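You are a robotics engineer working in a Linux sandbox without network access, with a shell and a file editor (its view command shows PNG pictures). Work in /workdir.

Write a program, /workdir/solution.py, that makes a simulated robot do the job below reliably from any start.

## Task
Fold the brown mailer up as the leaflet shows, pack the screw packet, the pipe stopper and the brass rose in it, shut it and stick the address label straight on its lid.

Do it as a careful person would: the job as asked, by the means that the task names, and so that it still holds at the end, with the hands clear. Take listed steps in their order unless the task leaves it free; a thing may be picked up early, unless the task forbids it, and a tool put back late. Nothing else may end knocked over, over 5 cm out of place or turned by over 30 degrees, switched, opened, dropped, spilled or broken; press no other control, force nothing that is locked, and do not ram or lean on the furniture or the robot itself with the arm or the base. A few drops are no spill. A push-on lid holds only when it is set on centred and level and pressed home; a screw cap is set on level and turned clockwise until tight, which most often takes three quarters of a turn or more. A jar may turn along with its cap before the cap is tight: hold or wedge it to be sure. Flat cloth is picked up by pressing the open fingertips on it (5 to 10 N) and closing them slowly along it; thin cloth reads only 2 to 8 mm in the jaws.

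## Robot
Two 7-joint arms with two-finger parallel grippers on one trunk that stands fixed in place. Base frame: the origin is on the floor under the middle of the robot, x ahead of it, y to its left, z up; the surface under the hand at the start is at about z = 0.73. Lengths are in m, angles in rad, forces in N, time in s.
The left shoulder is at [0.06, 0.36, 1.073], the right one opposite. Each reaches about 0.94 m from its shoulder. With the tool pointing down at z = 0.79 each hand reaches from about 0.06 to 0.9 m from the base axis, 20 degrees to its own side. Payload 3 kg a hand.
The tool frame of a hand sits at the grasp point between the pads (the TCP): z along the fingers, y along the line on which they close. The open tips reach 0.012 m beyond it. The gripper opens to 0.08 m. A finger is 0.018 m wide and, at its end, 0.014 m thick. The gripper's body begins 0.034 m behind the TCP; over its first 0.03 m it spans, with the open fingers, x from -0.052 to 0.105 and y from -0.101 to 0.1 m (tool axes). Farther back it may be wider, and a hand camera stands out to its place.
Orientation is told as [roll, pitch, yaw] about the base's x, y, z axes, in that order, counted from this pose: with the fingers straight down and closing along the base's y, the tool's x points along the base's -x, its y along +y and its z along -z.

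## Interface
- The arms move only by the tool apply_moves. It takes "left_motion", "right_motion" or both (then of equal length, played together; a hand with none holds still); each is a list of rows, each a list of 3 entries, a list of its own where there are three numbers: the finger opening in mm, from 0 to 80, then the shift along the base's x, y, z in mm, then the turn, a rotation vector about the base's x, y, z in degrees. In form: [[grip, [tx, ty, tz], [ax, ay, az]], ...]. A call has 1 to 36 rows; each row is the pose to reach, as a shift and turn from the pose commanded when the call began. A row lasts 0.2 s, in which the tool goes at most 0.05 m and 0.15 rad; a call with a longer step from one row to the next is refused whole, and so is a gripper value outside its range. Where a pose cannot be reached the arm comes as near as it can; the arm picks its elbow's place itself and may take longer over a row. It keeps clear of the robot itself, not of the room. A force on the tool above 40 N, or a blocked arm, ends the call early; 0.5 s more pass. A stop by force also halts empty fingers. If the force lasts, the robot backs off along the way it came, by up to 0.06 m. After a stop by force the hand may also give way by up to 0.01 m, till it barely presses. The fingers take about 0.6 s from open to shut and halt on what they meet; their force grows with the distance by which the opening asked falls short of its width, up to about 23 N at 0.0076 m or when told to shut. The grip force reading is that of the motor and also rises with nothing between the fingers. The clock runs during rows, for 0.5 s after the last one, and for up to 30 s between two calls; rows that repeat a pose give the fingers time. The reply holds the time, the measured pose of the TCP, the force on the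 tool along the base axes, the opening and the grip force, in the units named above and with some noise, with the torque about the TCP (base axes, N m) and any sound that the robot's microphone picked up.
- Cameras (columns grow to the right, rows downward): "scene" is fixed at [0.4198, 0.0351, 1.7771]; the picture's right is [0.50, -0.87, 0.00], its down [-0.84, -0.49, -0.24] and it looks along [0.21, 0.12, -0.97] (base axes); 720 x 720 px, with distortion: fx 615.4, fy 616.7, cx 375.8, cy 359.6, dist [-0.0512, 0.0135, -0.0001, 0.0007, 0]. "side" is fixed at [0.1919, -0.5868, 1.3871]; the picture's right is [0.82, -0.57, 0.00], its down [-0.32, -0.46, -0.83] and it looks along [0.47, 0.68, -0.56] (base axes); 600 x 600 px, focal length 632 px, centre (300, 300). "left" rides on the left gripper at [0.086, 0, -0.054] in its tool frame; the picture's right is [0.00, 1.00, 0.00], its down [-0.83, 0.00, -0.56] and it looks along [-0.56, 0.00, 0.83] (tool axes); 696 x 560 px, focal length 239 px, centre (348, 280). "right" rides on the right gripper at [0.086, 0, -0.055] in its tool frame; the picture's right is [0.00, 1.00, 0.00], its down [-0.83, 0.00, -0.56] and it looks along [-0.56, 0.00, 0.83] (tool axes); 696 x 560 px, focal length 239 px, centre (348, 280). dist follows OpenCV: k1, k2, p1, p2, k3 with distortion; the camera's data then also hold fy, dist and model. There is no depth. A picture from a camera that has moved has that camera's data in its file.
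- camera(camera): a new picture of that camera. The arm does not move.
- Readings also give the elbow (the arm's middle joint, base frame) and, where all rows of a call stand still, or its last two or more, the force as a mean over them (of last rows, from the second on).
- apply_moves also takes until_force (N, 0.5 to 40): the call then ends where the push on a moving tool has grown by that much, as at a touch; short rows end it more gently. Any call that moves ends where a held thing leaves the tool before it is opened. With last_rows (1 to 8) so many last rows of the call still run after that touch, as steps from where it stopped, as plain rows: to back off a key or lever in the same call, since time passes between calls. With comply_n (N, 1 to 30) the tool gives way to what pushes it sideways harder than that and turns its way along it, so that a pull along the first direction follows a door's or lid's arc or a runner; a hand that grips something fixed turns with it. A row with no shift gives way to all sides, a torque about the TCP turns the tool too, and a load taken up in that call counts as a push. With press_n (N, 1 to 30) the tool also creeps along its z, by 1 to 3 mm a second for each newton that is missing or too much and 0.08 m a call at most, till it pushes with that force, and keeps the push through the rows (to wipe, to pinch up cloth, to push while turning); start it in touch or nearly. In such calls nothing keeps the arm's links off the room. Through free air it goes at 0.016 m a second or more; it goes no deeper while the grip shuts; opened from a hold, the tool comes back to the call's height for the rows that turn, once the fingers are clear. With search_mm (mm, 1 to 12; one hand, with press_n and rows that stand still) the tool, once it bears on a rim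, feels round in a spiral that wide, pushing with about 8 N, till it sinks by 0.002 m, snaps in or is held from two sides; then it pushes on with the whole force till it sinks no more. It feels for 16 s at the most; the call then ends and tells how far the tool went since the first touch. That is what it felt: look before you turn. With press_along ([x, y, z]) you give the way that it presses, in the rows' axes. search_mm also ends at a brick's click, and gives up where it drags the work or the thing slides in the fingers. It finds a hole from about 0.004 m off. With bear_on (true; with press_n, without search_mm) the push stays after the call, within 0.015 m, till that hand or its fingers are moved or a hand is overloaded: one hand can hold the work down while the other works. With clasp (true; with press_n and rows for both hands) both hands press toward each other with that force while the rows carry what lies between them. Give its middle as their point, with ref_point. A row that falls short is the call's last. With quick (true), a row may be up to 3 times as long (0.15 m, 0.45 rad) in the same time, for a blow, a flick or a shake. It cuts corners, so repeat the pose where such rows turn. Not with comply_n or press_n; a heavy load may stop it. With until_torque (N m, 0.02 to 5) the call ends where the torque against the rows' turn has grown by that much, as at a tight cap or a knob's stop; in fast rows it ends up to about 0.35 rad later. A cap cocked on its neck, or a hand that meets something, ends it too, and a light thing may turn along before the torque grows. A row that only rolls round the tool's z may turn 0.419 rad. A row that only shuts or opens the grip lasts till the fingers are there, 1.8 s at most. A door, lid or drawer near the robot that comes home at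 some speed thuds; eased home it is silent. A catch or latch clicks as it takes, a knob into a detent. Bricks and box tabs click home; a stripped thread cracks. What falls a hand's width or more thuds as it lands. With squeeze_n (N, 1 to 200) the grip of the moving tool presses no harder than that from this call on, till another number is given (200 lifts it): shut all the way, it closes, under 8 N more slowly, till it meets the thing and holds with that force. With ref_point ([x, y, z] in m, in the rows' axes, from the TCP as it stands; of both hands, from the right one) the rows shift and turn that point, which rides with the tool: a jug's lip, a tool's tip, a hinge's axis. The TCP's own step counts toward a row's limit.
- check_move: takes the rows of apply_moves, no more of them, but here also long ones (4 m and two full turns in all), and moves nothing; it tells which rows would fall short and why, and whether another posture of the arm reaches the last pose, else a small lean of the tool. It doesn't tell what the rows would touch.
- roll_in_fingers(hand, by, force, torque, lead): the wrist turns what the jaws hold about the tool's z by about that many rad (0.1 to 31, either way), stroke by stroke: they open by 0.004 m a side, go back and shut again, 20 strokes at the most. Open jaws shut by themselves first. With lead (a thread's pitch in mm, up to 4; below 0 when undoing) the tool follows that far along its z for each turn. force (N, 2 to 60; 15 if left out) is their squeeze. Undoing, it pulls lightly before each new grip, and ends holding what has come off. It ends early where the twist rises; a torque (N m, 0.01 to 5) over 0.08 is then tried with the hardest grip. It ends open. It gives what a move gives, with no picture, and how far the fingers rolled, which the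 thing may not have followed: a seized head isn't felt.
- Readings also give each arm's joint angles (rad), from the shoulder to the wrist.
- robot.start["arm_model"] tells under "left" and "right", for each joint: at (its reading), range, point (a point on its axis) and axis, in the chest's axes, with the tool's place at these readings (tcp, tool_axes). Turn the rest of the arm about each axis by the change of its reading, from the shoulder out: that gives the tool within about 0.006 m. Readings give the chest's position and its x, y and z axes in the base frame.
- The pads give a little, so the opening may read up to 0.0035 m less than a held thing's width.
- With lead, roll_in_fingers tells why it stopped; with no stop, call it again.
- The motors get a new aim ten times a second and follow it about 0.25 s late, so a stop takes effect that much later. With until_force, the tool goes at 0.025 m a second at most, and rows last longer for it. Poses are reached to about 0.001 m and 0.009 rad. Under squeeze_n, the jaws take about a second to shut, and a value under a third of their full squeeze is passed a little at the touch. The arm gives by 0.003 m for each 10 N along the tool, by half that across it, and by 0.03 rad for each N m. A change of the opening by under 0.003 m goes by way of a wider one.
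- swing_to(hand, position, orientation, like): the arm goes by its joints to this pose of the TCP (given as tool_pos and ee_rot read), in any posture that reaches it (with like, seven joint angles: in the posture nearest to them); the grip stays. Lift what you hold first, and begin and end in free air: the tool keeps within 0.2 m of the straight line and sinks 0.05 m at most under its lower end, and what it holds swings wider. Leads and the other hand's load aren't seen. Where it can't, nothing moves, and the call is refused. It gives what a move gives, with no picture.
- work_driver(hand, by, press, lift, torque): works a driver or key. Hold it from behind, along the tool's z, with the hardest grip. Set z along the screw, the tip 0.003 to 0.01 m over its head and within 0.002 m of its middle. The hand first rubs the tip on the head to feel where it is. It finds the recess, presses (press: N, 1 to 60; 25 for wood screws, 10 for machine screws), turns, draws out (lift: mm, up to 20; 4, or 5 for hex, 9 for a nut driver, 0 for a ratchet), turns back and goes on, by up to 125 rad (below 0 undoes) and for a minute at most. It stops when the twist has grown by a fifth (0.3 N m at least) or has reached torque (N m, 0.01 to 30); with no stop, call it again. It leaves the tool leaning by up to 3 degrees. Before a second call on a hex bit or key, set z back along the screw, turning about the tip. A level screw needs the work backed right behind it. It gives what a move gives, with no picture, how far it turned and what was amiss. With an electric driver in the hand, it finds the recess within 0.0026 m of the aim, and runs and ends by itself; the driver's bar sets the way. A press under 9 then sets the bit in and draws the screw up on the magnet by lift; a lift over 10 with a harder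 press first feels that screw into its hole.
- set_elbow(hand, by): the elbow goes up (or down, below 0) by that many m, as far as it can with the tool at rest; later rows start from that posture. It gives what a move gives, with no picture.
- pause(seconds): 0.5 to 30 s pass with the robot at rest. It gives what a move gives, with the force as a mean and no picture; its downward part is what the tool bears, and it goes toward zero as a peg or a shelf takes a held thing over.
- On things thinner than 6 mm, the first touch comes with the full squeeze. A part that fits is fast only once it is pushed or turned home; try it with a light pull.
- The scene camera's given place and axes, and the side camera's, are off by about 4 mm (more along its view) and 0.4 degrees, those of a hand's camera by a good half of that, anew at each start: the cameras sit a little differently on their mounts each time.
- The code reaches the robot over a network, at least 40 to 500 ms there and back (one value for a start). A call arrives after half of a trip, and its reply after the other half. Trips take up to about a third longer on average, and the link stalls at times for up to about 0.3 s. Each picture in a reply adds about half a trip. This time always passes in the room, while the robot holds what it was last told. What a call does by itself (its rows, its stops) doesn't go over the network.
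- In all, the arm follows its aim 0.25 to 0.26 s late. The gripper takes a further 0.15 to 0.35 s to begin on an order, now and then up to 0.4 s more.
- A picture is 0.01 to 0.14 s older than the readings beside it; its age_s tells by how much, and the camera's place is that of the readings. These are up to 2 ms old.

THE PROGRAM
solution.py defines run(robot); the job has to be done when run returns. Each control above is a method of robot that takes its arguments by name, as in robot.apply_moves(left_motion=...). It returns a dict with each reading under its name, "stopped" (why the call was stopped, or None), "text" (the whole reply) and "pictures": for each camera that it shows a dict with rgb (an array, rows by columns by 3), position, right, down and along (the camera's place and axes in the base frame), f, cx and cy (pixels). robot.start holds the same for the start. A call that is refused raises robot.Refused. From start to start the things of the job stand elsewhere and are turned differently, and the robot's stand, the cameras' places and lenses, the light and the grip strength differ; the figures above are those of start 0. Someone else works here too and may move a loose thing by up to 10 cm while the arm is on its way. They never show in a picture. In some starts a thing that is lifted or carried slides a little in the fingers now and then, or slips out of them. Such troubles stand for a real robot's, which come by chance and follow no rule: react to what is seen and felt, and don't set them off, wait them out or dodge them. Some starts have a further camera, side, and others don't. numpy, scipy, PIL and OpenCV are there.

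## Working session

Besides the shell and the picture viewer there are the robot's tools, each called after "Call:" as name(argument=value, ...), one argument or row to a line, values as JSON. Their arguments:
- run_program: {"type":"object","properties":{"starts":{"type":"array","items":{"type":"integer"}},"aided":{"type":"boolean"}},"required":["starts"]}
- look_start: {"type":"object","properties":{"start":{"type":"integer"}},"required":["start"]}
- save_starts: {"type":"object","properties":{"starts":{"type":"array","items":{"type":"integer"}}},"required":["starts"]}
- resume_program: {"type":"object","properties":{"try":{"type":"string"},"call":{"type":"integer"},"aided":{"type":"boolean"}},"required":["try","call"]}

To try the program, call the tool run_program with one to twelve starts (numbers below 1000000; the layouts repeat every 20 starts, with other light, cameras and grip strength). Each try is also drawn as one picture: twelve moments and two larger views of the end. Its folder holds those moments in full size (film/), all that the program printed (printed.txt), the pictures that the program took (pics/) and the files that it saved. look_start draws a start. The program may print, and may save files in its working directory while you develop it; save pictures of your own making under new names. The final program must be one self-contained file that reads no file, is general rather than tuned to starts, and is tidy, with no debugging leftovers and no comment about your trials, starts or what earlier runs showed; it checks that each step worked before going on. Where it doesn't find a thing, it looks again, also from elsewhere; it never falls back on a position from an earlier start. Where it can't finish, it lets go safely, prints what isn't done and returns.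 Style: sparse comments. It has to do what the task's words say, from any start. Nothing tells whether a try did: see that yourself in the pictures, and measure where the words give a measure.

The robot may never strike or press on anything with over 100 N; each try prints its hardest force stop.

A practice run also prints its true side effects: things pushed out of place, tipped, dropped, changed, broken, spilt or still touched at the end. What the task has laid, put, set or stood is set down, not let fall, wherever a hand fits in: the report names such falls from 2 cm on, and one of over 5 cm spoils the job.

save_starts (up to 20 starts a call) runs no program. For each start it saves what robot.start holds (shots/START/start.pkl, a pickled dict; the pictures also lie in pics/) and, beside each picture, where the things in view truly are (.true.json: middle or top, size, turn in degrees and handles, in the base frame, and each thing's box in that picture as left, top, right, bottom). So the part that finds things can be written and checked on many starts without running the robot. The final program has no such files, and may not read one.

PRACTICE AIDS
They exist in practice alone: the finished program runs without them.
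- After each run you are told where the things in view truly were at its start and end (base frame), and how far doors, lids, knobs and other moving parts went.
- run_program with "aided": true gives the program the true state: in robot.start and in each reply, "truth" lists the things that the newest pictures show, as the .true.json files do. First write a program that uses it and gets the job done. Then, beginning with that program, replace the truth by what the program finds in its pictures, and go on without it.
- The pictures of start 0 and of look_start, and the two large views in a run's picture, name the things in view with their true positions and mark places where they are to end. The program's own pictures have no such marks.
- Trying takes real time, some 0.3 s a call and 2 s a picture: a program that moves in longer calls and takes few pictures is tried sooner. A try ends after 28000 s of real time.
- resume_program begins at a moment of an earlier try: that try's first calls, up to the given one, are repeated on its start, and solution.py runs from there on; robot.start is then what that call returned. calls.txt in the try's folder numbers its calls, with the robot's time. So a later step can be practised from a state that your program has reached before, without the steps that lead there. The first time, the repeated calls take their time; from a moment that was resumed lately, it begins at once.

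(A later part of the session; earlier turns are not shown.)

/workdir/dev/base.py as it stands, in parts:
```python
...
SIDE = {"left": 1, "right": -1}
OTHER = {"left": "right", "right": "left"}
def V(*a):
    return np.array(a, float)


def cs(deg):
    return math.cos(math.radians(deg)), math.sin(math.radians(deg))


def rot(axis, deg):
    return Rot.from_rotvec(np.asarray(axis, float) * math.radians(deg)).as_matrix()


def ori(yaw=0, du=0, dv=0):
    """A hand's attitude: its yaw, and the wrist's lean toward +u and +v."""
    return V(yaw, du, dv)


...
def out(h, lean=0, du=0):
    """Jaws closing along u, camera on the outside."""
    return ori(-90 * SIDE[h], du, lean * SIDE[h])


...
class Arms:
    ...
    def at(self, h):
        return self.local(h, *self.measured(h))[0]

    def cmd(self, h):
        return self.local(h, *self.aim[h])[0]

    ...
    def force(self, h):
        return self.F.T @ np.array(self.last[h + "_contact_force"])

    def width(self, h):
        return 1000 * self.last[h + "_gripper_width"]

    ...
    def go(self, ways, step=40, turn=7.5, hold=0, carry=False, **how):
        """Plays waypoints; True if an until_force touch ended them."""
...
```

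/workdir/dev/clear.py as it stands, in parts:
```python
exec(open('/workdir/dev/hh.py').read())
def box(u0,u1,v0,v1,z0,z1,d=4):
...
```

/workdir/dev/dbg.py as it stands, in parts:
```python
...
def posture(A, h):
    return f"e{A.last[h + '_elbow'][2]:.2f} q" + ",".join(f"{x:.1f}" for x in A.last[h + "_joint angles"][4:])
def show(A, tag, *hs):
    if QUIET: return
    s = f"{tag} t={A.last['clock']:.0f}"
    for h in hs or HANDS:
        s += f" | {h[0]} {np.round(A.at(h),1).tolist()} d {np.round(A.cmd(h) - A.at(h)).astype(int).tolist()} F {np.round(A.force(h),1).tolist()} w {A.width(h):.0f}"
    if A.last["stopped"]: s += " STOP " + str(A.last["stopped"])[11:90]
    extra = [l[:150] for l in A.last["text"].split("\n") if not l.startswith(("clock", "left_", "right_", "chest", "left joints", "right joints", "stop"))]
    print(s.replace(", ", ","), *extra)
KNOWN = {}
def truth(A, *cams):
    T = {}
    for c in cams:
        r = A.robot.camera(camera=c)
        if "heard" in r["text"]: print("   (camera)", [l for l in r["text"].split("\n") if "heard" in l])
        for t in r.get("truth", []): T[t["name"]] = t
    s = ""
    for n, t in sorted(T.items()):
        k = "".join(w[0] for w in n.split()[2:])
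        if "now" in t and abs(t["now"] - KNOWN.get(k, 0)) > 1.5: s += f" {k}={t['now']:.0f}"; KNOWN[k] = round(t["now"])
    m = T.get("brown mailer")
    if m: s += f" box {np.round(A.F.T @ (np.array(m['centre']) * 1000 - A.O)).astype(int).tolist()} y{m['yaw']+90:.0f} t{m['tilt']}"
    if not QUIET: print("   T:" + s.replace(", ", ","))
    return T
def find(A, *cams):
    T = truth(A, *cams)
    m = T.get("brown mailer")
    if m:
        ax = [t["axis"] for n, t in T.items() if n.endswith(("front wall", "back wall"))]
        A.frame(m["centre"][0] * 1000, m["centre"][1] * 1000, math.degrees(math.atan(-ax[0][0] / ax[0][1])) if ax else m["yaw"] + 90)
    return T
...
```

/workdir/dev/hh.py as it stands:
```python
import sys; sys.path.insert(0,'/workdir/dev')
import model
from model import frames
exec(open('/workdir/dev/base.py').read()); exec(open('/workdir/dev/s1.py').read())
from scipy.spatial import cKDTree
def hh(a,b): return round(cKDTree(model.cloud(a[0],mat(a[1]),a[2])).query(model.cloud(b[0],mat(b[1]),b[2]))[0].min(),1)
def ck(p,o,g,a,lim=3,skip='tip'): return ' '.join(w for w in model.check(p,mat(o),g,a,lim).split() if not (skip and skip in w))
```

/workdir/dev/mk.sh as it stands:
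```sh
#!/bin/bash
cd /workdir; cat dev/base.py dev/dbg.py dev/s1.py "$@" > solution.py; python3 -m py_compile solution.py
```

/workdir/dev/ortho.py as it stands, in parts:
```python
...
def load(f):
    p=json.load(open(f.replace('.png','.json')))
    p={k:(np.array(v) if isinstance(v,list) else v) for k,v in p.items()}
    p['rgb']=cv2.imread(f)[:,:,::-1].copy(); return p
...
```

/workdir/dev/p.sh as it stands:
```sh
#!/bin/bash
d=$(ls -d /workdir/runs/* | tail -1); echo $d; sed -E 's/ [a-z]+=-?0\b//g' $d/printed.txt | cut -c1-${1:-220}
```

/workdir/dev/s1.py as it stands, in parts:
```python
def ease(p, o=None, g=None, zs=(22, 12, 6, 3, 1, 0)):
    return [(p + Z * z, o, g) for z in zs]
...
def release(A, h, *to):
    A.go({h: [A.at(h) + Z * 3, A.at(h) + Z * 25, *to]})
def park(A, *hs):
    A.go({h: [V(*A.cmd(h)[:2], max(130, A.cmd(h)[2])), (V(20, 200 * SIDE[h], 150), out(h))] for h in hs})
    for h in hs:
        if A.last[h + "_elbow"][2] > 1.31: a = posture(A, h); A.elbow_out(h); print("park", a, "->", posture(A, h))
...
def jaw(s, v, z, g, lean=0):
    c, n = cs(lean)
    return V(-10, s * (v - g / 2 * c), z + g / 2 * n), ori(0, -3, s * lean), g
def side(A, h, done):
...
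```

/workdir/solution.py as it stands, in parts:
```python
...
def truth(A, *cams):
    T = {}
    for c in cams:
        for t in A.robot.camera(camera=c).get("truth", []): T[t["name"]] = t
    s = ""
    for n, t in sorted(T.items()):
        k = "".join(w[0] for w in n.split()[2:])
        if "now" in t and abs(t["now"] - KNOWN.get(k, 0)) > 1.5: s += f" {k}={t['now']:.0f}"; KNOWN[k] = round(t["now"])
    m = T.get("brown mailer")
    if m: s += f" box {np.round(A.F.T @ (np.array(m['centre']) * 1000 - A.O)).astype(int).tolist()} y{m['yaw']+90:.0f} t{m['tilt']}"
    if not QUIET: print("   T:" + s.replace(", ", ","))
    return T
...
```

View /workdir/dev/a.png

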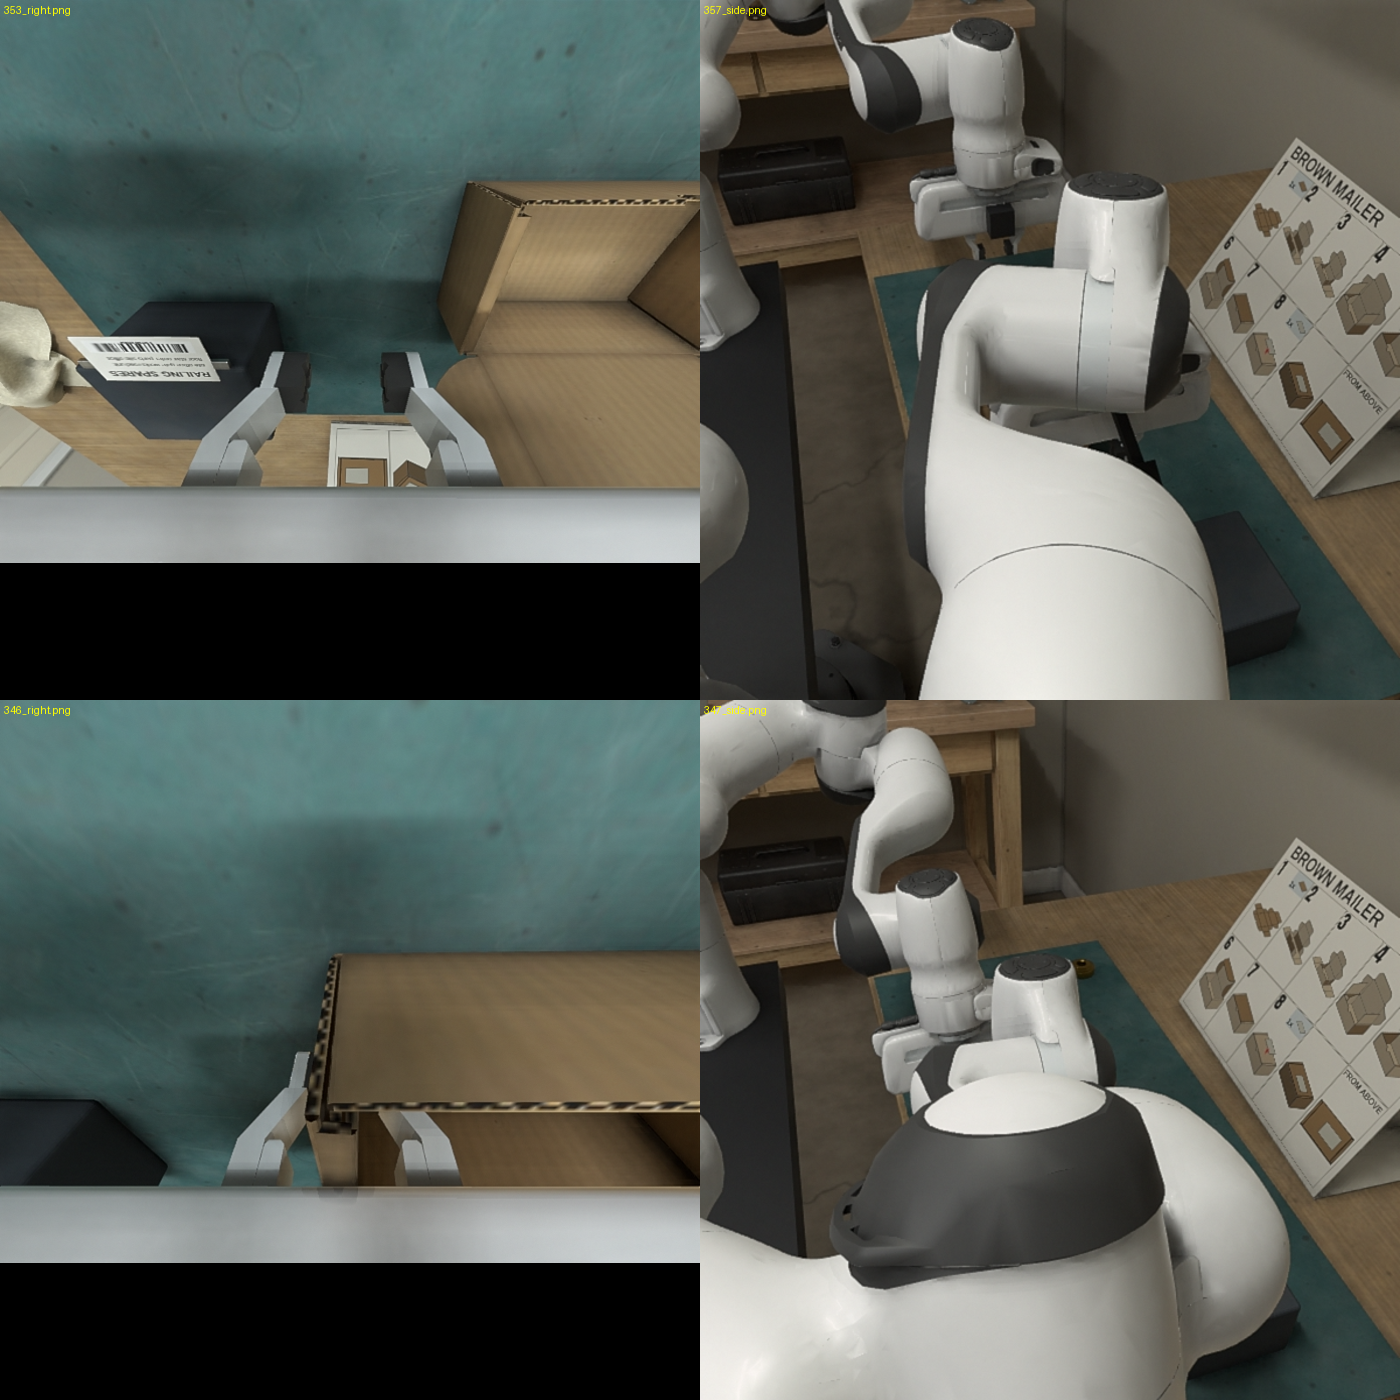

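```bash
cd /workdir
cat > dev/s2.py <<'E'
def tilted(yaw, lean):
    """Turned by yaw, with the wrist leaning toward the camera's side."""
    a = Rot.from_matrix(rot(Z, yaw) @ rot(Y, -lean)).as_euler("XYZ", degrees=True)
    return ori(a[2] - 360 * round((a[2] - yaw) / 360), a[1], -a[0])
ITEMS = {"brass rose": (46, (-14, -27), 5, 0), "pipe stopper": (42, (-14, 27), 5, 0), "screw packet": (52, (16, 0), 16, 12)}
def pack(A, name):
    h = "left"
    w, spot, lean, off = ITEMS[name]
    t = truth(A, h, "scene")[name]
    p = A.F.T @ (np.array(t["centre"]) * 1000 - A.O) * V(1, 1, 0)
    yaw = -60 if off == 0 else (t["yaw"] - 90 + 170) % 180 - 170
    o = tilted(yaw, lean)
    p = p - rot(Z, yaw) @ X * off + Z * 5.5
    A.go({h: [(p + Z * 70, o, 78)]}, hold=1); truth(A, h); f0 = A.force(h)
    A.go({h: ease(p) + [(None, None, 0)]}, hold=4); show(A, "grip", h)
    A.go({h: [p + Z * 100]}, hold=4, carry=True); show(A, "lift", h); truth(A, h)
    o = ori(0, -lean)
    z = 63.5 - 46 * cs(lean)[0] + 17 * cs(lean)[1]
    q, up = V(*spot, z), V(-0.3, 0, 1)
    A.go({h: [(V(-25, 130, 110), o), V(-25, spot[1], 100), q + V(-5, 0, 45), q + V(-1, 0, 10), q + Z * 3, q]}, step=25, hold=1, carry=True); show(A, "down", h); truth(A, h)
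    A.go({h: (None, None, A.width(h) + 9)}, hold=3)
    A.go({h: [q + V(-5, 0, 45), V(-25, spot[1], 100)]}); T = find(A, h); show(A, "out", h)
    print(name, np.round(A.F.T @ (np.array(T[name]["centre"]) * 1000 - A.O), 1) if name in T else None, T.get(name, {}).get("tilt"))
    A.go({h: (V(-10, 170, 110), ori(-30))})
def steady(A, k, push=15):
    q = V(-51.4, 40 * SIDE[k], 60.5)
    A.go({k: [(q + V(-10, 60 * SIDE[k], 50), ori(0), 30)] + ease(q + Z * 1.5, zs=(25, 10, 3, 0))})
    A.go({k: q - Z * 2}, step=1.5, hold=1)
    A.go({k: A.cmd(k) + (A.force(k) - Z * push) * V(0.25, 0.25, 0.36)}, step=2, hold=1)
def wing_pose(s, w, off=0):
    c, n = cs(w)
    r = 32
    q = V(51.4 - r * n + (1.5 + off) * c, s * (77 + r * c + (1.5 + off) * n + 3), 122)
    pad = q[0] + 14 * np.interp(w, (75, 100), (1, 0))
    g = 44 if w < 100 else 54.5 - pad
    return V(pad + g / 2, q[1], q[2]), ori(-90 * s, 0, 70 * s), g
def wing(A, h, to=165):
    s, k = SIDE[h], OTHER[h]
    steady(A, k); show(A, "steady", k)
    p, o, g = wing_pose(s, 0, 14)
    A.go({h: [(V(40, 190 * s, 150), o, g), p + V(0, 70 * s, 15), p]}); show(A, "w0", h); print(posture(A, h))
    for ws in (range(0, 91, 10), range(100, to + 1, 5)):
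        A.go({h: [wing_pose(s, w) for w in ws]}, step=10, hold=2); show(A, "w"); truth(A, h, k, "scene")
    A.go({h: [wing_pose(s, w) for w in range(to - 15, 99, -15)] + [wing_pose(s, 90), wing_pose(s, 90)[0] + V(0, 70 * s, 15), (V(30, 180 * s, 130), out(h))]}, step=15)
    release(A, k, V(-40, 150 * SIDE[k], 110)); find(A, h, k, "scene")
def ridge(h, lid, t, depth=None):
    """Both fingers on the fold between lid and tuck flap."""
    d = lambda a: V(-cs(a)[1], 0, cs(a)[0])
    n = lambda a: V(cs(a)[0], 0, cs(a)[1])
    R = V(51.4, 0, 60.4) + 99.7 * d(lid)
    if depth is None:
        q = R + 52.5 * d(t) + 1.5 * n(t) + X * 7
        return q + X * 35, out(h), 70
    front = R + 1.5 * n(lid + t); front = front + d(lid + t) * (R[2] - depth - front[2]) / d(lid + t)[2]
    rear = R + 1.5 * n(lid); rear = rear + d(lid) * (R[2] - depth - rear[2]) / d(lid)[2]
    return (front + rear) / 2, out(h), rear[0] - front[0]
def shut(A, h, over=150):
    t0 = KNOWN["tf"] + KNOWN.get("l", 0) * 2.9
    p, o, g = ridge(h, 0, t0)
    A.go({h: [(V(30, 170 * SIDE[h], 230), o, g), p + Z * 25, p + Z * 4]}, hold=1); show(A, "t0", h); truth(A, h)
    A.go({h: [ridge(h, 0, t) for t in np.arange(t0, 91, 6)]}, step=6, hold=1); show(A, "t90", h); truth(A, h, "scene")
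    A.go({h: [ridge(h, 0, t, -43 * cs(t)[0]) for t in range(100, 131, 5)] + [ridge(h, 0, t, 28) for t in range(135, over + 1, 5)]}, step=6, hold=2); show(A, "tover", h); truth(A, h, "scene")
    A.go({h: [ridge(h, 0, 130, 26)] + [ridge(h, l, 125 - l / 4, 26) for l in range(5, 46, 5)]}, step=8, hold=1); show(A, "l45", h); truth(A, h, "scene", "side")
    A.go({h: [ridge(h, l, 114, 28) for l in range(48, 61, 3)]}, step=5, hold=1); show(A, "l60", h); truth(A, h, "scene", "side")
    A.go({h: [ridge(h, l, 114 - (l - 60) * 0.9, 28) for l in range(62, 69, 2)]}, step=5, hold=1); show(A, "l68", h); truth(A, h, "scene", "side")
    g = A.grip[h]
    on = lambda l, a: V(51.4 - a * cs(l)[1] + 1.5 * cs(l)[0] - g / 2, 0, 60.4 + a * cs(l)[0] + 1.5)
    A.go({h: [on(68, 40), on(72, 50), on(80, 55), on(86, 55), on(90, 55)]}, step=4, hold=1); show(A, "l90", h); truth(A, h, "scene", "side")
    A.go({h: A.cmd(h) - Z * 4}, step=2, hold=2); show(A, "push", h); truth(A, h, "scene", "side")
    A.go({h: [A.cmd(h) + Z * 70, V(0, 170 * SIDE[h], 150)]}, step=10); find(A, h, "scene", "side")
def main(A):
    find(A, "scene"); find(A, "left", "right"); print(KNOWN)
    if min(KNOWN.get(k, 0) for k in ("lwt", "rwt")) < 80: return
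    for name in ITEMS: pack(A, name)
    park(A, "left", "right")
    wing(A, "left"); park(A, "left", "right"); wing(A, "right"); park(A, "left", "right")
    shut(A, "right")
E
python3 - <<'E'
s=open('/workdir/dev/dbg.py').read()
s=s.replace("""        for t in A.robot.camera(camera=c).get("truth", []): T[t["name"]] = t
""","""        r = A.robot.camera(camera=c)
        if "heard" in r["text"]: print("   (camera)", [l for l in r["text"].split("\\n") if "heard" in l])
        for t in r.get("truth", []): T[t["name"]] = t
""")
open('/workdir/dev/dbg.py','w').write(s)
exec(open('/workdir/dev/hh.py').read()); exec(open('/workdir/dev/s2.py').read())
a=dict(front=90,back=90,tuck=28)
for n in "LR": a.update({"fear"+n:90,"bear"+n:90,"outer"+n:90,"top"+n:90,"inner"+n:90})
for name,(w,spot,lean,off) in ITEMS.items():
    z = 63.5 - 46 * cs(lean)[0] + 17 * cs(lean)[1]; q=V(*spot,z)
    for p in (V(-25,130,110),V(-25,spot[1],100),q+V(-5,0,45),q+V(-1,0,10),q): print(name,p.round(),ck(p,ori(0,-lean),w+9,a,4,None))
hold=(V(-51.4,-40,60.5),ori(0),30)
print('hold',ck(*hold,dict(a,wingR=90),6,None))
for w in (0,30,60,90,110,130,150,165):
    P=wing_pose(1,w); print(w,P[0].round(),round(P[2]),ck(*P,dict(a,wingL=w),4,None),hh(P,hold))
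for l,t,d in ((0,28,None),(0,60,None),(0,88,None),(0,100,7.5),(0,130,27.6),(0,150,28),(0,130,26),(20,120,26),(45,114,26),(60,114,28),(68,107,28)):
    P=ridge("right",l,t,d); print(l,t,P[0].round(),round(P[2]),ck(*P,dict(a,wingL=90,wingR=90,lid=l,tuck=t),4,None))
import json,glob
for i in range(20):
    T={}
    for f in glob.glob(f'/workdir/shots/{i}/pics/*.true.json'):
        for t in json.load(open(f))['things']: T[t['name']]=t
    m=np.array(T['brown mailer']['centre'])
    print(i,[(np.round((np.array(T[n]['centre'])-m)[:2]*1000).astype(int).tolist()) if n in T else None for n in ITEMS], T['screw packet']['yaw'] if 'screw packet' in T else None)
print(T['screw packet'])
E
```

```text
brass rose [-25. 130. 110.] 
brass rose [-25. -27. 100.] 
brass rose [-19. -27.  64.] 
brass rose [-15. -27.  29.] 
brass rose [-14. -27.  19.] f-up/innerR:0.6 f-up/topR:0.6 body/outerR:1.3 body/innerR:1.3 body/topR:1.3 body/fearR:3.7
pipe stopper [-25. 130. 110.] 
pipe stopper [-25.  27. 100.] 
pipe stopper [-19.  27.  64.] 
pipe stopper [-15.  27.  29.] 
pipe stopper [-14.  27.  19.] body/outerL:1.3 body/innerL:1.3 body/topL:1.3 f+up/innerL:2.4 f+up/topL:2.4 body/fearL:3.7
screw packet [-25. 130. 110.] 
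screw packet [-25.   0. 100.] 
screw packet [11.  0. 69.] block/lid:3.6
screw packet [15.  0. 34.] block/lid:0.5
screw packet [16.  0. 24.] block/lid:-0.5 body/topL:1.3 body/topR:1.3 body/innerL:1.3 body/innerR:1.3 body/outerL:1.3 body/outerR:1.3
hold f+tip/front:-1.6 f-tip/front:-1.6
0 [ 89. 112. 122.] 44 f-up/wingL:-1.9 f-tip/wingL:-1.0 90.6
30 [ 73. 108. 122.] 44 f-tip/wingL:0.1 83.0
60 [ 60.  97. 122.] 44 f-tip/wingL:-0.3 66.8
90 [ 47.  82. 122.] 44 f-tip/wingL:-0.2 47.5
110 [ 38.  70. 122.] 34 f-tip/wingL:-0.1 f+tip/lid:1.8 f+tip/wingL:1.8 f+up/lid:3.8 f+up/wingL:3.8 39.9
130 [ 40.  61. 122.] 29 f-tip/wingL:-0.2 f+tip/lid:1.8 f+tip/wingL:1.8 f+up/lid:3.8 f+up/wingL:3.8 37.1
150 [ 44.  53. 122.] 20 f-tip/wingL:-0.5 f+tip/lid:1.4 f+tip/wingL:1.4 f+up/lid:3.4 f+up/wingL:3.4 29.6
165 [ 48.  49. 122.] 13 f-tip/wingL:-0.1 f+tip/lid:1.7 f+tip/wingL:2.3 f+up/lid:3.7 f+up/wingL:3.7 26.1
0 28 [ 70.   0. 207.] 70 f+tip/tuck:-0.8
0 60 [ 49.   0. 188.] 70 f+tip/tuck:-0.2
0 88 [ 41.   0. 163.] 70 f+tip/tuck:-0.0
0 100 [ 27.   0. 153.] 53 f+tip/tuck:0.1 f-tip/tuck:0.2 f-tip/lid:0.2
0 130 [ 35.   0. 132.] 37 f+tip/tuck:-0.2 f-tip/lid:0.1 f-up/lid:2.1 f-up/tuck:2.1 f-tip/tuck:4.0
0 150 [ 43.   0. 132.] 19 f-tip/lid:-0.2 f+tip/tuck:-0.1 f-up/lid:1.8 f-up/tuck:1.8 f-tip/tuck:2.3
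0 130 [ 35.   0. 134.] 35 f+tip/tuck:-0.2 f-tip/lid:0.1 f-up/lid:2.1 f-up/tuck:2.1 f-tip/tuck:2.9
20 120 [ 11.   0. 128.] 35 f+tip/tuck:-0.1 f-tip/lid:0.3
45 114 [-11.   0. 105.] 40 f+tip/tuck:0.4 f-tip/lid:0.5
60 114 [-11.   0.  82.] 56 f+tip/tuck:0.1 f-tip/lid:0.3 f+up/tuck:3.4
68 107 [-6.  0. 70.] 77 f+tip/tuck:-0.1 f-tip/lid:0.1 f+up/tuck:3.0
0 [[177, 175], [70, 303], [78, 384]] 72.0
1 [[81, 375], [214, 188], [192, 322]] -101.0
2 [[148, 344], [241, 272], [75, 355]] 27.0
3 [[142, 218], [247, 157], [39, 351]] -100.0
4 [[2, 301], [203, 237], [186, 319]] 75.0
5 [[99, 195], [-42, 304], [168, 170]] 81.0
6 [[122, 272], [54, 349], [112, 187]] 53.0
7 [[107, 292], [13, 344], [217, 350]] 72.0
8 [[211, 340], [-23, 340], [85, 264]] -109.0
9 [[-38, 325], [60, 365], [181, 316]] -99.0
10 [[56, 330], [-67, 313], [265, 305]] -5.0
11 [[163, 315], [88, 315], [249, 210]] -159.0
12 [[257, 281], [29, 306], [104, 212]] -26.0
13 [[19, 341], [164, 278], [123, 190]] 19.0
14 [[248, 293], [242, 148], [146, 302]] -176.0
15 [[75, 364], [240, 182], [271, 299]] -112.0
16 [[244, 165], [135, 196], [-36, 243]] -89.0
17 [[-69, 245], [200, 227], [-60, 318]] -120.0
18 [[-37, 278], [245, 332], [116, 294]] 134.0
19 [[64, 379], [-45, 250], [125, 208]] 52.0
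{'name': 'screw packet', 'centre': [0.713, 0.118, 0.75], 'size': [0.052, 0.034, 0.017], 'yaw': 52.0, 'tilt': 0, 'foot_top_z': [0.742, 0.759], 'box': [307, 258, 341, 289]}
```

```bash
cd /workdir; sed -i 's/(52, (16, 0), 16, 12)/(52, (15, 0), 18, 12)/; s/(46, (-14, -27), 5, 0)/(46, (-14, -25), 5, 0)/; s/(42, (-14, 27), 5, 0)/(42, (-14, 26), 5, 0)/' dev/s2.py; dev/mk.sh dev/s2.py
```

```text
(no output)
```

Call:
resume_program(
  try="062_start8",
  call=315,
  aided=true,
)

```text
start 8: the program ran to its end; ended at 508 s after 3 calls; force stops 0; side effects: none; picture: runs/063_start8/film.png
truly, at the start (base frame, m): brown mailer middle [0.438, -0.04, 0.743], turned -90.0 degrees; screw packet middle [0.523, 0.224, 0.75], turned -109.0 degrees; brown mailer inside top [0.442, -0.04, 0.745], turned -90.0 degrees; pipe stopper middle [0.415, 0.3, 0.75], turned -7.0 degrees; brass rose middle [0.649, 0.3, 0.75], turned -109.0 degrees; address label middle [0.493, -0.34, 0.817], turned -90.0 degrees; brown mailer left inner wall middle [0.438, 0.143, 0.743], turned to -0.0 degrees (shut 90.0, open 0.0); brown mailer right lid wing middle [0.599, -0.138, 0.743], turned to 0.0 degrees (shut 90.0, open 0.0); brown mailer left wall top middle [0.438, 0.111, 0.743], turned to -0.0 degrees (shut 90.0, open 0.0); brown mailer right back ear middle [0.518, -0.147, 0.743], turned to 0.0 degrees (shut 90.0, open 0.0); label feeder middle [0.554, -0.34, 0.779], turned -90.0 degrees; brown mailer left outer wall middle [0.438, 0.078, 0.743], turned to 0.0 degrees (shut 90.0, open 0.0); brown mailer lid middle [0.598, -0.04, 0.743], turned to -0.0 degrees (shut 90.0, open 0.0); brown mailer tuck flap middle [0.674, -0.04, 0.743], turned to -0.0 degrees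 (shut 90.0, open 0.0); brown mailer left back ear middle [0.518, 0.068, 0.743], turned to 0.0 degrees (shut 90.0, open 0.0); brown mailer back wall middle [0.519, -0.04, 0.743], turned to -0.0 degrees (shut 90.0, open 0.0)
truly, at the end (base frame, m): brown mailer middle [0.448, -0.04, 0.743], turned -90.0 degrees; screw packet middle [0.523, 0.224, 0.75], turned -109.0 degrees; brown mailer inside top [0.452, -0.04, 0.745], turned -90.0 degrees; pipe stopper middle [0.415, 0.3, 0.75], turned -7.0 degrees; brass rose middle [0.649, 0.3, 0.75], turned -109.0 degrees; address label middle [0.493, -0.34, 0.817], turned -90.0 degrees; brown mailer right lid wing middle [0.503, -0.139, 0.853], turned to 1.0 degrees (shut 90.0, open 0.0); brown mailer left lid wing middle [0.502, 0.058, 0.853], turned to 0.1 degrees (shut 90.0, open 0.0); brown mailer right wall top middle [0.449, -0.165, 0.793], turned to 52.5 degrees (shut 90.0, open 0.0); brown mailer right inner wall middle [0.449, -0.136, 0.803], turned to 63.2 degrees (shut 90.0, open 0.0); brown mailer left wall top middle [0.448, 0.045, 0.803], turned to 89.2 degrees (shut 90.0, open 0.0); brown mailer right outer wall middle [0.449, -0.147, 0.767], turned to 51.2 degrees (shut 90.0, open 0.0); brown mailer right back ear middle [0.479, -0.127, 0.772], turned to 84.9 degrees (shut 90.0, open 0.0); brown mailer left outer wall middle [0.448, 0.048, 0.773], turned to 89.5 degrees (shut 90.0, open 0.0); brown mailer left back ear middle [0.478, 0.045, 0.772], turned to 89.4 degrees (shut 90.0, open 0.0); brown mailer left inner wall middle [0.448, 0.041, 0.774], turned to 90.1 degrees (shut 90.0, open 0.0)
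truly, parts that move: brown mailer left inner wall turns from 90 (shut) to 0 (open) degrees: -0 at the start, -4 to 113.3 on the way, 90.1 at the end; brown mailer right lid wing turns from 90 (shut) to 0 (open) degrees: 0 at the start, 0 to 7.1 on the way, 1 at the end; brown mailer left wall top turns from 90 (shut) to 0 (open) degrees: -0 at the start, -0.7 to 113.8 on the way, 89.2 at the end; brown mailer right back ear turns from 90 (shut) to 0 (open) degrees: 0 at the start, 0 to 90 on the way, 84.9 at the end; brown mailer left outer wall turns from 90 (shut) to 0 (open) degrees: 0 at the start, 0 to 91.3 on the way, 89.5 at the end; brown mailer lid turns from 90 (shut) to 0 (open) degrees: -0 at the start, -0 to 1.4 on the way, 0.5 at the end; brown mailer tuck flap turns from 90 (shut) to 0 (open) degrees: -0 at the start, -0 to 27.6 on the way, 27.6 at the end; brown mailer left back ear turns from 90 (shut) to 0 (open) degrees: 0 at the start, 0 to 97.1 on the way, 89.4 at the end
   T: lbe=89 liw=90 low=90 lwt=89 rbe=85 rfe=85 riw=63 row=51 rwt=52 box [448,-40,1] y0 t0
   T: box [0,0,1] y0 t0
{'lbe': 89, 'liw': 90, 'low': 90, 'lwt': 89, 'rbe': 85, 'rfe': 85, 'riw': 63, 'row': 51, 'rwt': 52}
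```

```bash
cd /workdir; python3 - <<'E'
s=open('dev/s2.py').read()
s=s.replace("def main(A):","""def roll(A, h):
    s, k = SIDE[h], OTHER[h]
    A.go({k: (V(-51.4, -70 * s, 95), out(k, 15, -3), 30), h: (V(-10, 200 * s, 130), ori(0), 62)})
    A.go({k: [(V(-51.4, -62 * s, 70), None, 30), V(-51.4, -52 * s, 26), (None, None, 0)]}, step=15, hold=3)
    for _ in range(2): A.go({k: A.cmd(k) + (A.force(k) - Z * 14) * V(0.25, 0.25, 0.36)}, step=2, hold=1)
    A.go({h: [jaw(s, 200, 110, 62, 30), jaw(s, 125, 95, 76, 30), jaw(s, 115, 45, 76, 30)]}, step=15); truth(A, h, "side")
    A.go({h: [jaw(s, 91, 42, 62, 30)]}, step=5, hold=1); show(A, "in", h); truth(A, h, "side")
    A.go({h: [jaw(s, 91, z, g, l) for z, g, l in ((38, 62, 21), (32, 56, 15), (28, 50, 10), (25, 43, 5))]}, step=4, hold=1)
    A.go({h: [jaw(s, 91, 24, g) for g in (37, 31, 25, 19)]}, step=4, hold=2); show(A, "near", h); truth(A, h, "side")
    A.go({h: (V(-12, 85 * s, 24), None, 0)}, hold=3)
    A.go({h: (V(-5, 85.5 * s, 22), ori(0))}, hold=3, squeeze_n=4); show(A, "light", h); truth(A, h)
    for _ in range(5):
        A.go({h: A.cmd(h) - Z * min(5, (30 - A.force(h)[2]) * 0.3)}, step=1.5, hold=4); show(A, "palm", h); truth(A, h)
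    A.go({h: A.at(h) + Z}, squeeze_n=200)
    A.go({h: (None, None, 30)}, hold=2); A.go({h: [V(-15, 85 * s, 75), V(0, 170 * s, 110)]})
    A.go({k: [(A.at(k), None, 30)] * 3 + [V(-51, -70 * s, 95), V(0, -170 * s, 110)]})
    find(A, h, "side")
def main(A):""").replace("""    if min(KNOWN.get(k, 0) for k in ("lwt", "rwt")) < 80: return
""","""    if KNOWN["rwt"] < 80: roll(A, "right"); park(A, "left", "right")
    if min(KNOWN.get(k, 0) for k in ("lwt", "rwt")) < 80: return
""")
open('dev/s2.py','w').write(s)
E
dev/mk.sh dev/s2.py
```

```text
(no output)
```

Call:
resume_program(
  try="062_start8",
  call=315,
  aided=true,
)

```text
start 8: the program ran to its end; ended at 525 s after 13 calls; force stops 1, the hardest at 51 N; side effects: parcel front is still touched; parcel right roll is still touched; parcel right inner is still touched; picture: runs/064_start8/film.png
truly, at the start (base frame, m): brown mailer middle [0.438, -0.04, 0.743], turned -90.0 degrees; screw packet middle [0.523, 0.224, 0.75], turned -109.0 degrees; brown mailer inside top [0.442, -0.04, 0.745], turned -90.0 degrees; pipe stopper middle [0.415, 0.3, 0.75], turned -7.0 degrees; brass rose middle [0.649, 0.3, 0.75], turned -109.0 degrees; address label middle [0.493, -0.34, 0.817], turned -90.0 degrees; brown mailer left inner wall middle [0.438, 0.143, 0.743], turned to -0.0 degrees (shut 90.0, open 0.0); brown mailer right lid wing middle [0.599, -0.138, 0.743], turned to 0.0 degrees (shut 90.0, open 0.0); brown mailer left wall top middle [0.438, 0.111, 0.743], turned to -0.0 degrees (shut 90.0, open 0.0); brown mailer right back ear middle [0.518, -0.147, 0.743], turned to 0.0 degrees (shut 90.0, open 0.0); label feeder middle [0.554, -0.34, 0.779], turned -90.0 degrees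; brown mailer left outer wall middle [0.438, 0.078, 0.743], turned to 0.0 degrees (shut 90.0, open 0.0); brown mailer lid middle [0.598, -0.04, 0.743], turned to -0.0 degrees (shut 90.0, open 0.0); brown mailer tuck flap middle [0.674, -0.04, 0.743], turned to -0.0 degrees (shut 90.0, open 0.0); brown mailer left back ear middle [0.518, 0.068, 0.743], turned to 0.0 degrees (shut 90.0, open 0.0); brown mailer back wall middle [0.519, -0.04, 0.743], turned to -0.0 degrees (shut 90.0, open 0.0)
truly, at the end (base frame, m): brown mailer middle [0.45, -0.038, 0.744], turned -89.0 degrees; screw packet middle [0.523, 0.224, 0.75], turned -109.0 degrees; brown mailer inside top [0.454, -0.038, 0.745], turned -89.0 degrees; pipe stopper middle [0.415, 0.3, 0.75], turned -7.0 degrees; brass rose middle [0.649, 0.3, 0.75], turned -109.0 degrees; address label middle [0.493, -0.34, 0.817], turned -90.0 degrees; brown mailer right inner wall middle [0.452, -0.126, 0.802], turned to 15.7 degrees (shut 90.0, open 0.0); brown mailer left front ear middle [0.418, 0.047, 0.773], turned to 89.4 degrees (shut 90.0, open 0.0); brown mailer right wall top middle [0.452, -0.157, 0.793], turned to 96.4 degrees (shut 90.0, open 0.0); brown mailer front wall middle [0.397, -0.039, 0.773], turned to 86.8 degrees (shut 90.0, open 0.0); brown mailer right front ear middle [0.421, -0.125, 0.773], turned to 85.8 degrees (shut 90.0, open 0.0); brown mailer left inner wall middle [0.449, 0.044, 0.774], turned to 90.1 degrees (shut 90.0, open 0.0); brown mailer right outer wall middle [0.452, -0.143, 0.768], turned to 54.9 degrees (shut 90.0, open 0.0); brown mailer left outer wall middle [0.449, 0.051, 0.773], turned to 89.5 degrees (shut 90.0, open 0.0); brown mailer left wall top middle [0.449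, 0.048, 0.803], turned to 89.2 degrees (shut 90.0, open 0.0); brown mailer right back ear middle [0.482, -0.124, 0.772], turned to 85.4 degrees (shut 90.0, open 0.0)
truly, parts that move: brown mailer left inner wall turns from 90 (shut) to 0 (open) degrees: -0 at the start, -0 to 90.1 on the way, 90.1 at the end; brown mailer right lid wing turns from 90 (shut) to 0 (open) degrees: 0 at the start, 0 to 1 on the way, 1 at the end; brown mailer left wall top turns from 90 (shut) to 0 (open) degrees: -0 at the start, -0 to 89.2 on the way, 89.2 at the end; brown mailer right back ear turns from 90 (shut) to 0 (open) degrees: 0 at the start, 0 to 85.5 on the way, 85.4 at the end; brown mailer left outer wall turns from 90 (shut) to 0 (open) degrees: 0 at the start, 0 to 89.5 on the way, 89.5 at the end; brown mailer lid turns from 90 (shut) to 0 (open) degrees: -0 at the start, -0 to 0.5 on the way, 0.5 at the end; brown mailer tuck flap turns from 90 (shut) to 0 (open) degrees: -0 at the start, -0 to -0 on the way, -0 at the end; brown mailer left back ear turns from 90 (shut) to 0 (open) degrees: 0 at the start, 0 to 89.4 on the way, 89.4 at the end
   T: lbe=89 liw=90 low=90 lwt=89 rbe=85 riw=63 row=51 rwt=52 box [448,-40,1] y0 t0
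   T: box [0,0,1] y0 t0
{'lbe': 89, 'liw': 90, 'low': 90, 'lwt': 89, 'rbe': 85, 'riw': 63, 'row': 51, 'rwt': 52}
   T: fw=87 lfe=89 rfe=82 riw=12 row=43 rwt=104 box [1,0,1] y1 t0
{'lbe': 89, 'liw': 90, 'low': 90, 'lwt': 89, 'rbe': 85, 'riw': 12, 'row': 43, 'rwt': 104, 'fw': 87, 'lfe': 89, 'rfe': 82}
TROUBLE stopped in row 4 (right hand): the force on the tool passed its limit at 51 N (the readings are from after the stop); the commanded pose is now the measured one
ABORT t=524 | l [-51.4,53.5,25.5] d [0,-1,0] F [0.5,3.6,0.8] w 2 | r [-6.3,-78.5,72.1] d [0,1,-2] F [-0.9,-4.6,7.7] w 62 STOP row 4 (right hand): the force on the tool passed its limit at 51 N (the reading
   T: rfe=86 riw=16 row=55 rwt=96 box [2,2,2] y1 t0
```

```bash
cd /workdir; dev/p.sh | head -60
```

```text
/workdir/runs/064_start8
   T: lbe=89 liw=90 low=90 lwt=89 rbe=85 riw=63 row=51 rwt=52 box [448,-40,1] y0 t0
   T: box [0,0,1] y0 t0
{'lbe': 89, 'liw': 90, 'low': 90, 'lwt': 89, 'rbe': 85, 'riw': 63, 'row': 51, 'rwt': 52}
   T: fw=87 lfe=89 rfe=82 riw=12 row=43 rwt=104 box [1,0,1] y1 t0
{'lbe': 89, 'liw': 90, 'low': 90, 'lwt': 89, 'rbe': 85, 'riw': 12, 'row': 43, 'rwt': 104, 'fw': 87, 'lfe': 89, 'rfe': 82}
TROUBLE stopped in row 4 (right hand): the force on the tool passed its limit at 51 N (the readings are from after the stop); the commanded pose is now the measured one
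ABORT t=524 | l [-51.4,53.5,25.5] d [0,-1,0] F [0.5,3.6,0.8] w 2 | r [-6.3,-78.5,72.1] d [0,1,-2] F [-0.9,-4.6,7.7] w 62 STOP row 4 (right hand): the force on the tool passed its limit at 51 N (the reading
   T: rfe=86 riw=16 row=55 rwt=96 box [2,2,2] y1 t0
```

```bash
cd /workdir; python3 - <<'E'
s=open('dev/s2.py').read()
s=s.replace("[jaw(s, 200, 110, 62, 30), jaw(s, 125, 95, 76, 30), jaw(s, 115, 45, 76, 30)]}, step=15)","[jaw(s, 205, 95, 62, 30), jaw(s, 205, 42, 62, 30), jaw(s, 140, 42, 62, 30)]}, step=15)")
open('dev/s2.py','w').write(s)
E
dev/mk.sh dev/s2.py; ls -ld --time-style=full-iso runs/05[5-9]* runs/06* | awk '{print $7,$9}' | cut -c1-8,19-
```

```text
23:34:25 runs/055_start8
23:49:58 runs/056_start8
23:55:39 runs/057_start8
00:10:28 runs/058_start8
00:18:49 runs/059_start8
00:29:03 runs/060_start8
00:34:43 runs/061_start8
00:50:23 runs/062_start8
01:17:56 runs/063_start8
01:21:09 runs/064_start8
```

Call:
resume_program(
  try="062_start8",
  call=315,
  aided=true,
)

```text
start 8: the program ran to its end; ended at 680 s after 102 calls; force stops 1, the hardest at 40 N; side effects: parcel label feed is still touched; parcel front is still touched; picture: runs/065_start8/film.png
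truly, at the start (base frame, m): brown mailer middle [0.438, -0.04, 0.743], turned -90.0 degrees; screw packet middle [0.523, 0.224, 0.75], turned -109.0 degrees; brown mailer inside top [0.442, -0.04, 0.745], turned -90.0 degrees; pipe stopper middle [0.415, 0.3, 0.75], turned -7.0 degrees; brass rose middle [0.649, 0.3, 0.75], turned -109.0 degrees; address label middle [0.493, -0.34, 0.817], turned -90.0 degrees; brown mailer left inner wall middle [0.438, 0.143, 0.743], turned to -0.0 degrees (shut 90.0, open 0.0); brown mailer right lid wing middle [0.599, -0.138, 0.743], turned to 0.0 degrees (shut 90.0, open 0.0); brown mailer left wall top middle [0.438, 0.111, 0.743], turned to -0.0 degrees (shut 90.0, open 0.0); brown mailer right back ear middle [0.518, -0.147, 0.743], turned to 0.0 degrees (shut 90.0, open 0.0); label feeder middle [0.554, -0.34, 0.779], turned -90.0 degrees; brown mailer left outer wall middle [0.438, 0.078, 0.743], turned to 0.0 degrees (shut 90.0, open 0.0); brown mailer lid middle [0.598, -0.04, 0.743], turned to -0.0 degrees (shut 90.0, open 0.0); brown mailer tuck flap middle [0.674, -0.04, 0.743], turned to -0.0 degrees (shut 90.0, open 0.0); brown mailer left back ear middle [0.518, 0.068, 0.743], turned to 0.0 degrees (shut 90.0, open 0.0); brown mailer back wall middle [0.519, -0.04, 0.743], turned to -0.0 degrees (shut 90.0, open 0.0)
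truly, at the end (base frame, m): brown mailer middle [0.452, -0.044, 0.743], turned -91.0 degrees; screw packet middle [0.477, -0.045, 0.753], turned -88.0 degrees; brown mailer inside top [0.456, -0.044, 0.745], turned -91.0 degrees; pipe stopper middle [0.396, 0.308, 0.75], turned -5.0 degrees; brass rose middle [0.437, -0.069, 0.753], turned -51.0 degrees; address label middle [0.493, -0.34, 0.817], turned -90.0 degrees; brown mailer front wall middle [0.397, -0.043, 0.773], turned to 84.5 degrees (shut 90.0, open 0.0); brown mailer left front ear middle [0.421, 0.042, 0.774], turned to 89.4 degrees (shut 90.0, open 0.0); brown mailer left wall top middle [0.453, 0.042, 0.803], turned to 88.7 degrees (shut 90.0, open 0.0); brown mailer left inner wall middle [0.453, 0.038, 0.774], turned to 90.6 degrees (shut 90.0, open 0.0); brown mailer left outer wall middle [0.453, 0.045, 0.773], turned to 89.5 degrees (shut 90.0, open 0.0); brown mailer left lid wing middle [0.48, 0.033, 0.852], turned to 89.7 degrees (shut 90.0, open 0.0); brown mailer right lid wing middle [0.498, -0.143, 0.853], turned to 0.9 degrees (shut 90.0, open 0.0); brown mailer lid middle [0.5, -0.044, 0.852], turned to 1.0 degrees (shut 90.0, open 0.0); brown mailer back wall middle [0.503, -0.045, 0.773], turned to 91.3 degrees (shut 90.0, open 0.0); brown mailer right front ear middle [0.419, -0.128, 0.774], turned to 89.4 degrees (shut 90.0, open 0.0)
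truly, parts that move: brown mailer left inner wall turns from 90 (shut) to 0 (open) degrees: -0 at the start, -0 to 90.6 on the way, 90.6 at the end; brown mailer right lid wing turns from 90 (shut) to 0 (open) degrees: 0 at the start, 0 to 1 on the way, 0.9 at the end; brown mailer left wall top turns from 90 (shut) to 0 (open) degrees: -0 at the start, -0 to 89.2 on the way, 88.7 at the end; brown mailer right back ear turns from 90 (shut) to 0 (open) degrees: 0 at the start, 0 to 89.7 on the way, 89.4 at the end; brown mailer left outer wall turns from 90 (shut) to 0 (open) degrees: 0 at the start, 0 to 89.5 on the way, 89.5 at the end; brown mailer lid turns from 90 (shut) to 0 (open) degrees: -0 at the start, -0 to 7.6 on the way, 1 at the end; brown mailer tuck flap turns from 90 (shut) to 0 (open) degrees: -0 at the start, -0 to 27.6 on the way, 23.3 at the end; brown mailer left back ear turns from 90 (shut) to 0 (open) degrees: 0 at the start, 0 to 89.5 on the way, 89.5 at the end
 box [0,-1,1] y1 t0
   T: box [0,0,1] y1 t0
   T: bw=88 tf=28 box [0,0,1] y1 t0
grip t=571 | l [206.7,337.8,5.7] d [0,0,0] F [0.0,0.2,0.4] w 45
lift t=574 | l [205.9,338.9,106.6] d [1,-1,-1] F [1.5,0.2,-0.7] w 45
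   T: box [0,0,1] y1 t0
down t=580 | l [-14.5,-25.8,19.0] d [1,1,0] F [-0.1,-0.3,-0.7] w 45
   T: box [0,0,1] y1 t0
   T: box [0,0,1] y1 t0
out t=584 | l [-25.8,-25.8,100.3] d [1,1,0] F [1.4,-0.1,-0.9] w 54
brass rose [-14.5 -25.7  11. ] 0
   T: box [0,0,1] y1 t0
   T: box [0,0,1] y1 t0
grip t=594 | l [-30.7,337.0,17.5] d [5,5,-12] F [-6.9,-6.0,35.7] w 0
lift t=596 | l [-27.3,340.0,107.8] d [1,2,-2] F [0.6,0.8,0.5] w 0
   T: box [0,0,1] y1 t0
down t=602 | l [-15.1,26.8,19.0] d [1,-1,0] F [0.9,0.8,0.3] w 0
   T: box [0,0,1] y1 t0
   T: box [0,0,1] y1 t0
out t=606 | l [-25.7,27.8,100.1] d [1,-2,0] F [0.1,-0.3,-1.1] w 10
pipe stopper [-45. 350.   8.] 0
   T: box [0,0,1] y1 t0
   T: box [0,0,1] y1 t0
grip t=616 | l [69.0,266.1,6.4] d [0,1,-1] F [0.1,-0.1,-0.2] w 51
lift t=618 | l [66.4,268.1,109.7] d [3,-1,-4] F [0.3,-0.6,0.0] w 51
   T: box [0,0,1] y1 t0
down t=623 | l [13.0,-0.7,26.4] d [2,1,-1] F [1.6,-0.0,-0.7] w 51
   T: box [0,0,1] y1 t0
   T: box [0,0,1] y1 t0
out t=628 | l [-25.7,-0.9,100.7] d [1,1,-1] F [0.6,-0.5,0.5] w 60
screw packet [26.  -1.5 11. ] 0
steady t=640 | r [-50.6,-39.1,60.4] d [-1,-1,-4] F [0.3,-0.2,10.3] w 30
w0 t=644 | l [103.9,110.4,122.1] d [-1,2,0] F [0.6,0.2,0.8] w 44
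e1.05 q-0.5,0.3,-1.4
w t=647 | l [48.5,82.3,121.6] d [-2,-1,0] F [2.2,3.0,0.7] w 44 | r [-51.7,-39.5,60.0] d [0,-1,-4] F [-2.1,-1.4,10.8] w 30
   T: bw=91 llw=83 l=8 box [2,-1,5] y0 t4
w t=653 | l [47.6,50.1,122.9] d [0,-1,-1] F [0.7,2.8,-0.4] w 13 | r [-50.5,-39.6,60.2] d [-1,-1,-4] F [-0.1,-1.5,9.4] w 30
   T: fw=85 llw=160 l=0 tf=23 box [3,-3,3] y-1 t1
   T: llw=90 box [3,-2,1] y-1 t0
park e1.37 q-0.5,0.7,-0.8 -> e1.24 q-1.2,1.1,-0.3
steady t=676 | l [-51.5,40.7,60.1] d [0,0,-5] F [-2.7,3.8,13.6] w 30
{'lbe': 89, 'liw': 90, 'low': 90, 'lwt': 89, 'rbe': 90, 'riw': 89, 'row': 90, 'rwt': 92, 'fw': 85, 'rfe': 90, 'lfe': 89, 'bw': 91, 'tf': 23, 'llw': 90, 'l': 0}
TROUBLE stopped in row 13 (right hand): the force on the tool passed its limit at 40 N (the readings are from after the stop); the commanded pose is now the measured one
ABORT t=679 | l [-50.8,39.6,60.4] d [0,0,0] F [0.8,-0.2,-0.5] w 30 | r [89.0,-184.0,143.6] d [0,0,0] F [0.5,-0.8,0.3] w 44 STOP row 13 (right hand): the force on the tool passed its limit at 40 N (the readin
   T: box [1,-1,1] y-1 t0
```

```bash
cd /workdir; dev/p.sh | head -42
```

```text
/workdir/runs/065_start8
   T: lbe=89 liw=90 low=90 lwt=89 rbe=85 riw=63 row=51 rwt=52 box [448,-40,1] y0 t0
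   T: box [0,0,1] y0 t0
{'lbe': 89, 'liw': 90, 'low': 90, 'lwt': 89, 'rbe': 85, 'riw': 63, 'row': 51, 'rwt': 52}
   T: fw=87 rfe=85 box [1,0,2] y1 t0
in t=525 | r [-9.5,-63.6,57.9] d [0,-1,0] F [-0.1,-1.4,0.4] w 62
   T: lfe=89 rbe=90 rfe=90 row=90 box [1,0,2] y1 t0
near t=533 | r [-10.1,-82.0,23.6] d [0,1,0] F [-0.4,1.7,-0.4] w 19
   T: riw=92 rwt=76 box [1,0,1] y1 t0
light t=537 | r [-6.6,-84.9,22.5] d [2,-1,-1] F [-3.8,-3.7,6.4] w 10
   T: riw=101 rwt=79 box [3,1,1] y2 t0
palm t=540 | r [-4.9,-84.8,19.0] d [0,-1,-2] F [-3.2,-1.3,6.7] w 10 heard: click
   T: riw=99 rwt=81 box [3,1,1] y2 t0
palm t=543 | r [-4.0,-84.9,16.6] d [-1,-1,-5] F [-1.0,1.3,12.8] w 10
   T: riw=97 rwt=84 box [3,1,1] y2 t0
palm t=546 | r [-4.0,-85.1,15.7] d [-1,0,-9] F [-2.1,-4.7,27.0] w 10
   T: riw=89 rwt=92 box [3,1,1] y2 t0
palm t=548 | r [-4.0,-85.0,15.7] d [-1,0,-10] F [-1.7,-5.2,29.2] w 10
   T: box [3,1,1] y2 t0
palm t=550 | r [-4.0,-85.0,15.7] d [-1,0,-10] F [-1.8,-4.8,29.2] w 10
   T: box [3,1,1] y2 t0
   T: box [0,-1,1] y1 t0
   T: box [0,0,1] y1 t0
   T: bw=88 tf=28 box [0,0,1] y1 t0
grip t=571 | l [206.7,337.8,5.7] d [0,0,0] F [0.0,0.2,0.4] w 45
lift t=574 | l [205.9,338.9,106.6] d [1,-1,-1] F [1.5,0.2,-0.7] w 45
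   T: box [0,0,1] y1 t0
down t=580 | l [-14.5,-25.8,19.0] d [1,1,0] F [-0.1,-0.3,-0.7] w 45
   T: box [0,0,1] y1 t0
   T: box [0,0,1] y1 t0
out t=584 | l [-25.8,-25.8,100.3] d [1,1,0] F [1.4,-0.1,-0.9] w 54
brass rose [-14.5 -25.7  11. ] 0
   T: box [0,0,1] y1 t0
   T: box [0,0,1] y1 t0
grip t=594 | l [-30.7,337.0,17.5] d [5,5,-12] F [-6.9,-6.0,35.7] w 0
lift t=596 | l [-27.3,340.0,107.8] d [1,2,-2] F [0.6,0.8,0.5] w 0
   T: box [0,0,1] y1 t0
down t=602 | l [-15.1,26.8,19.0] d [1,-1,0] F [0.9,0.8,0.3] w 0
   T: box [0,0,1] y1 t0
   T: box [0,0,1] y1 t0
out t=606 | l [-25.7,27.8,100.1] d [1,-2,0] F [0.1,-0.3,-1.1] w 10
pipe stopper [-45. 350.   8.] 0
```

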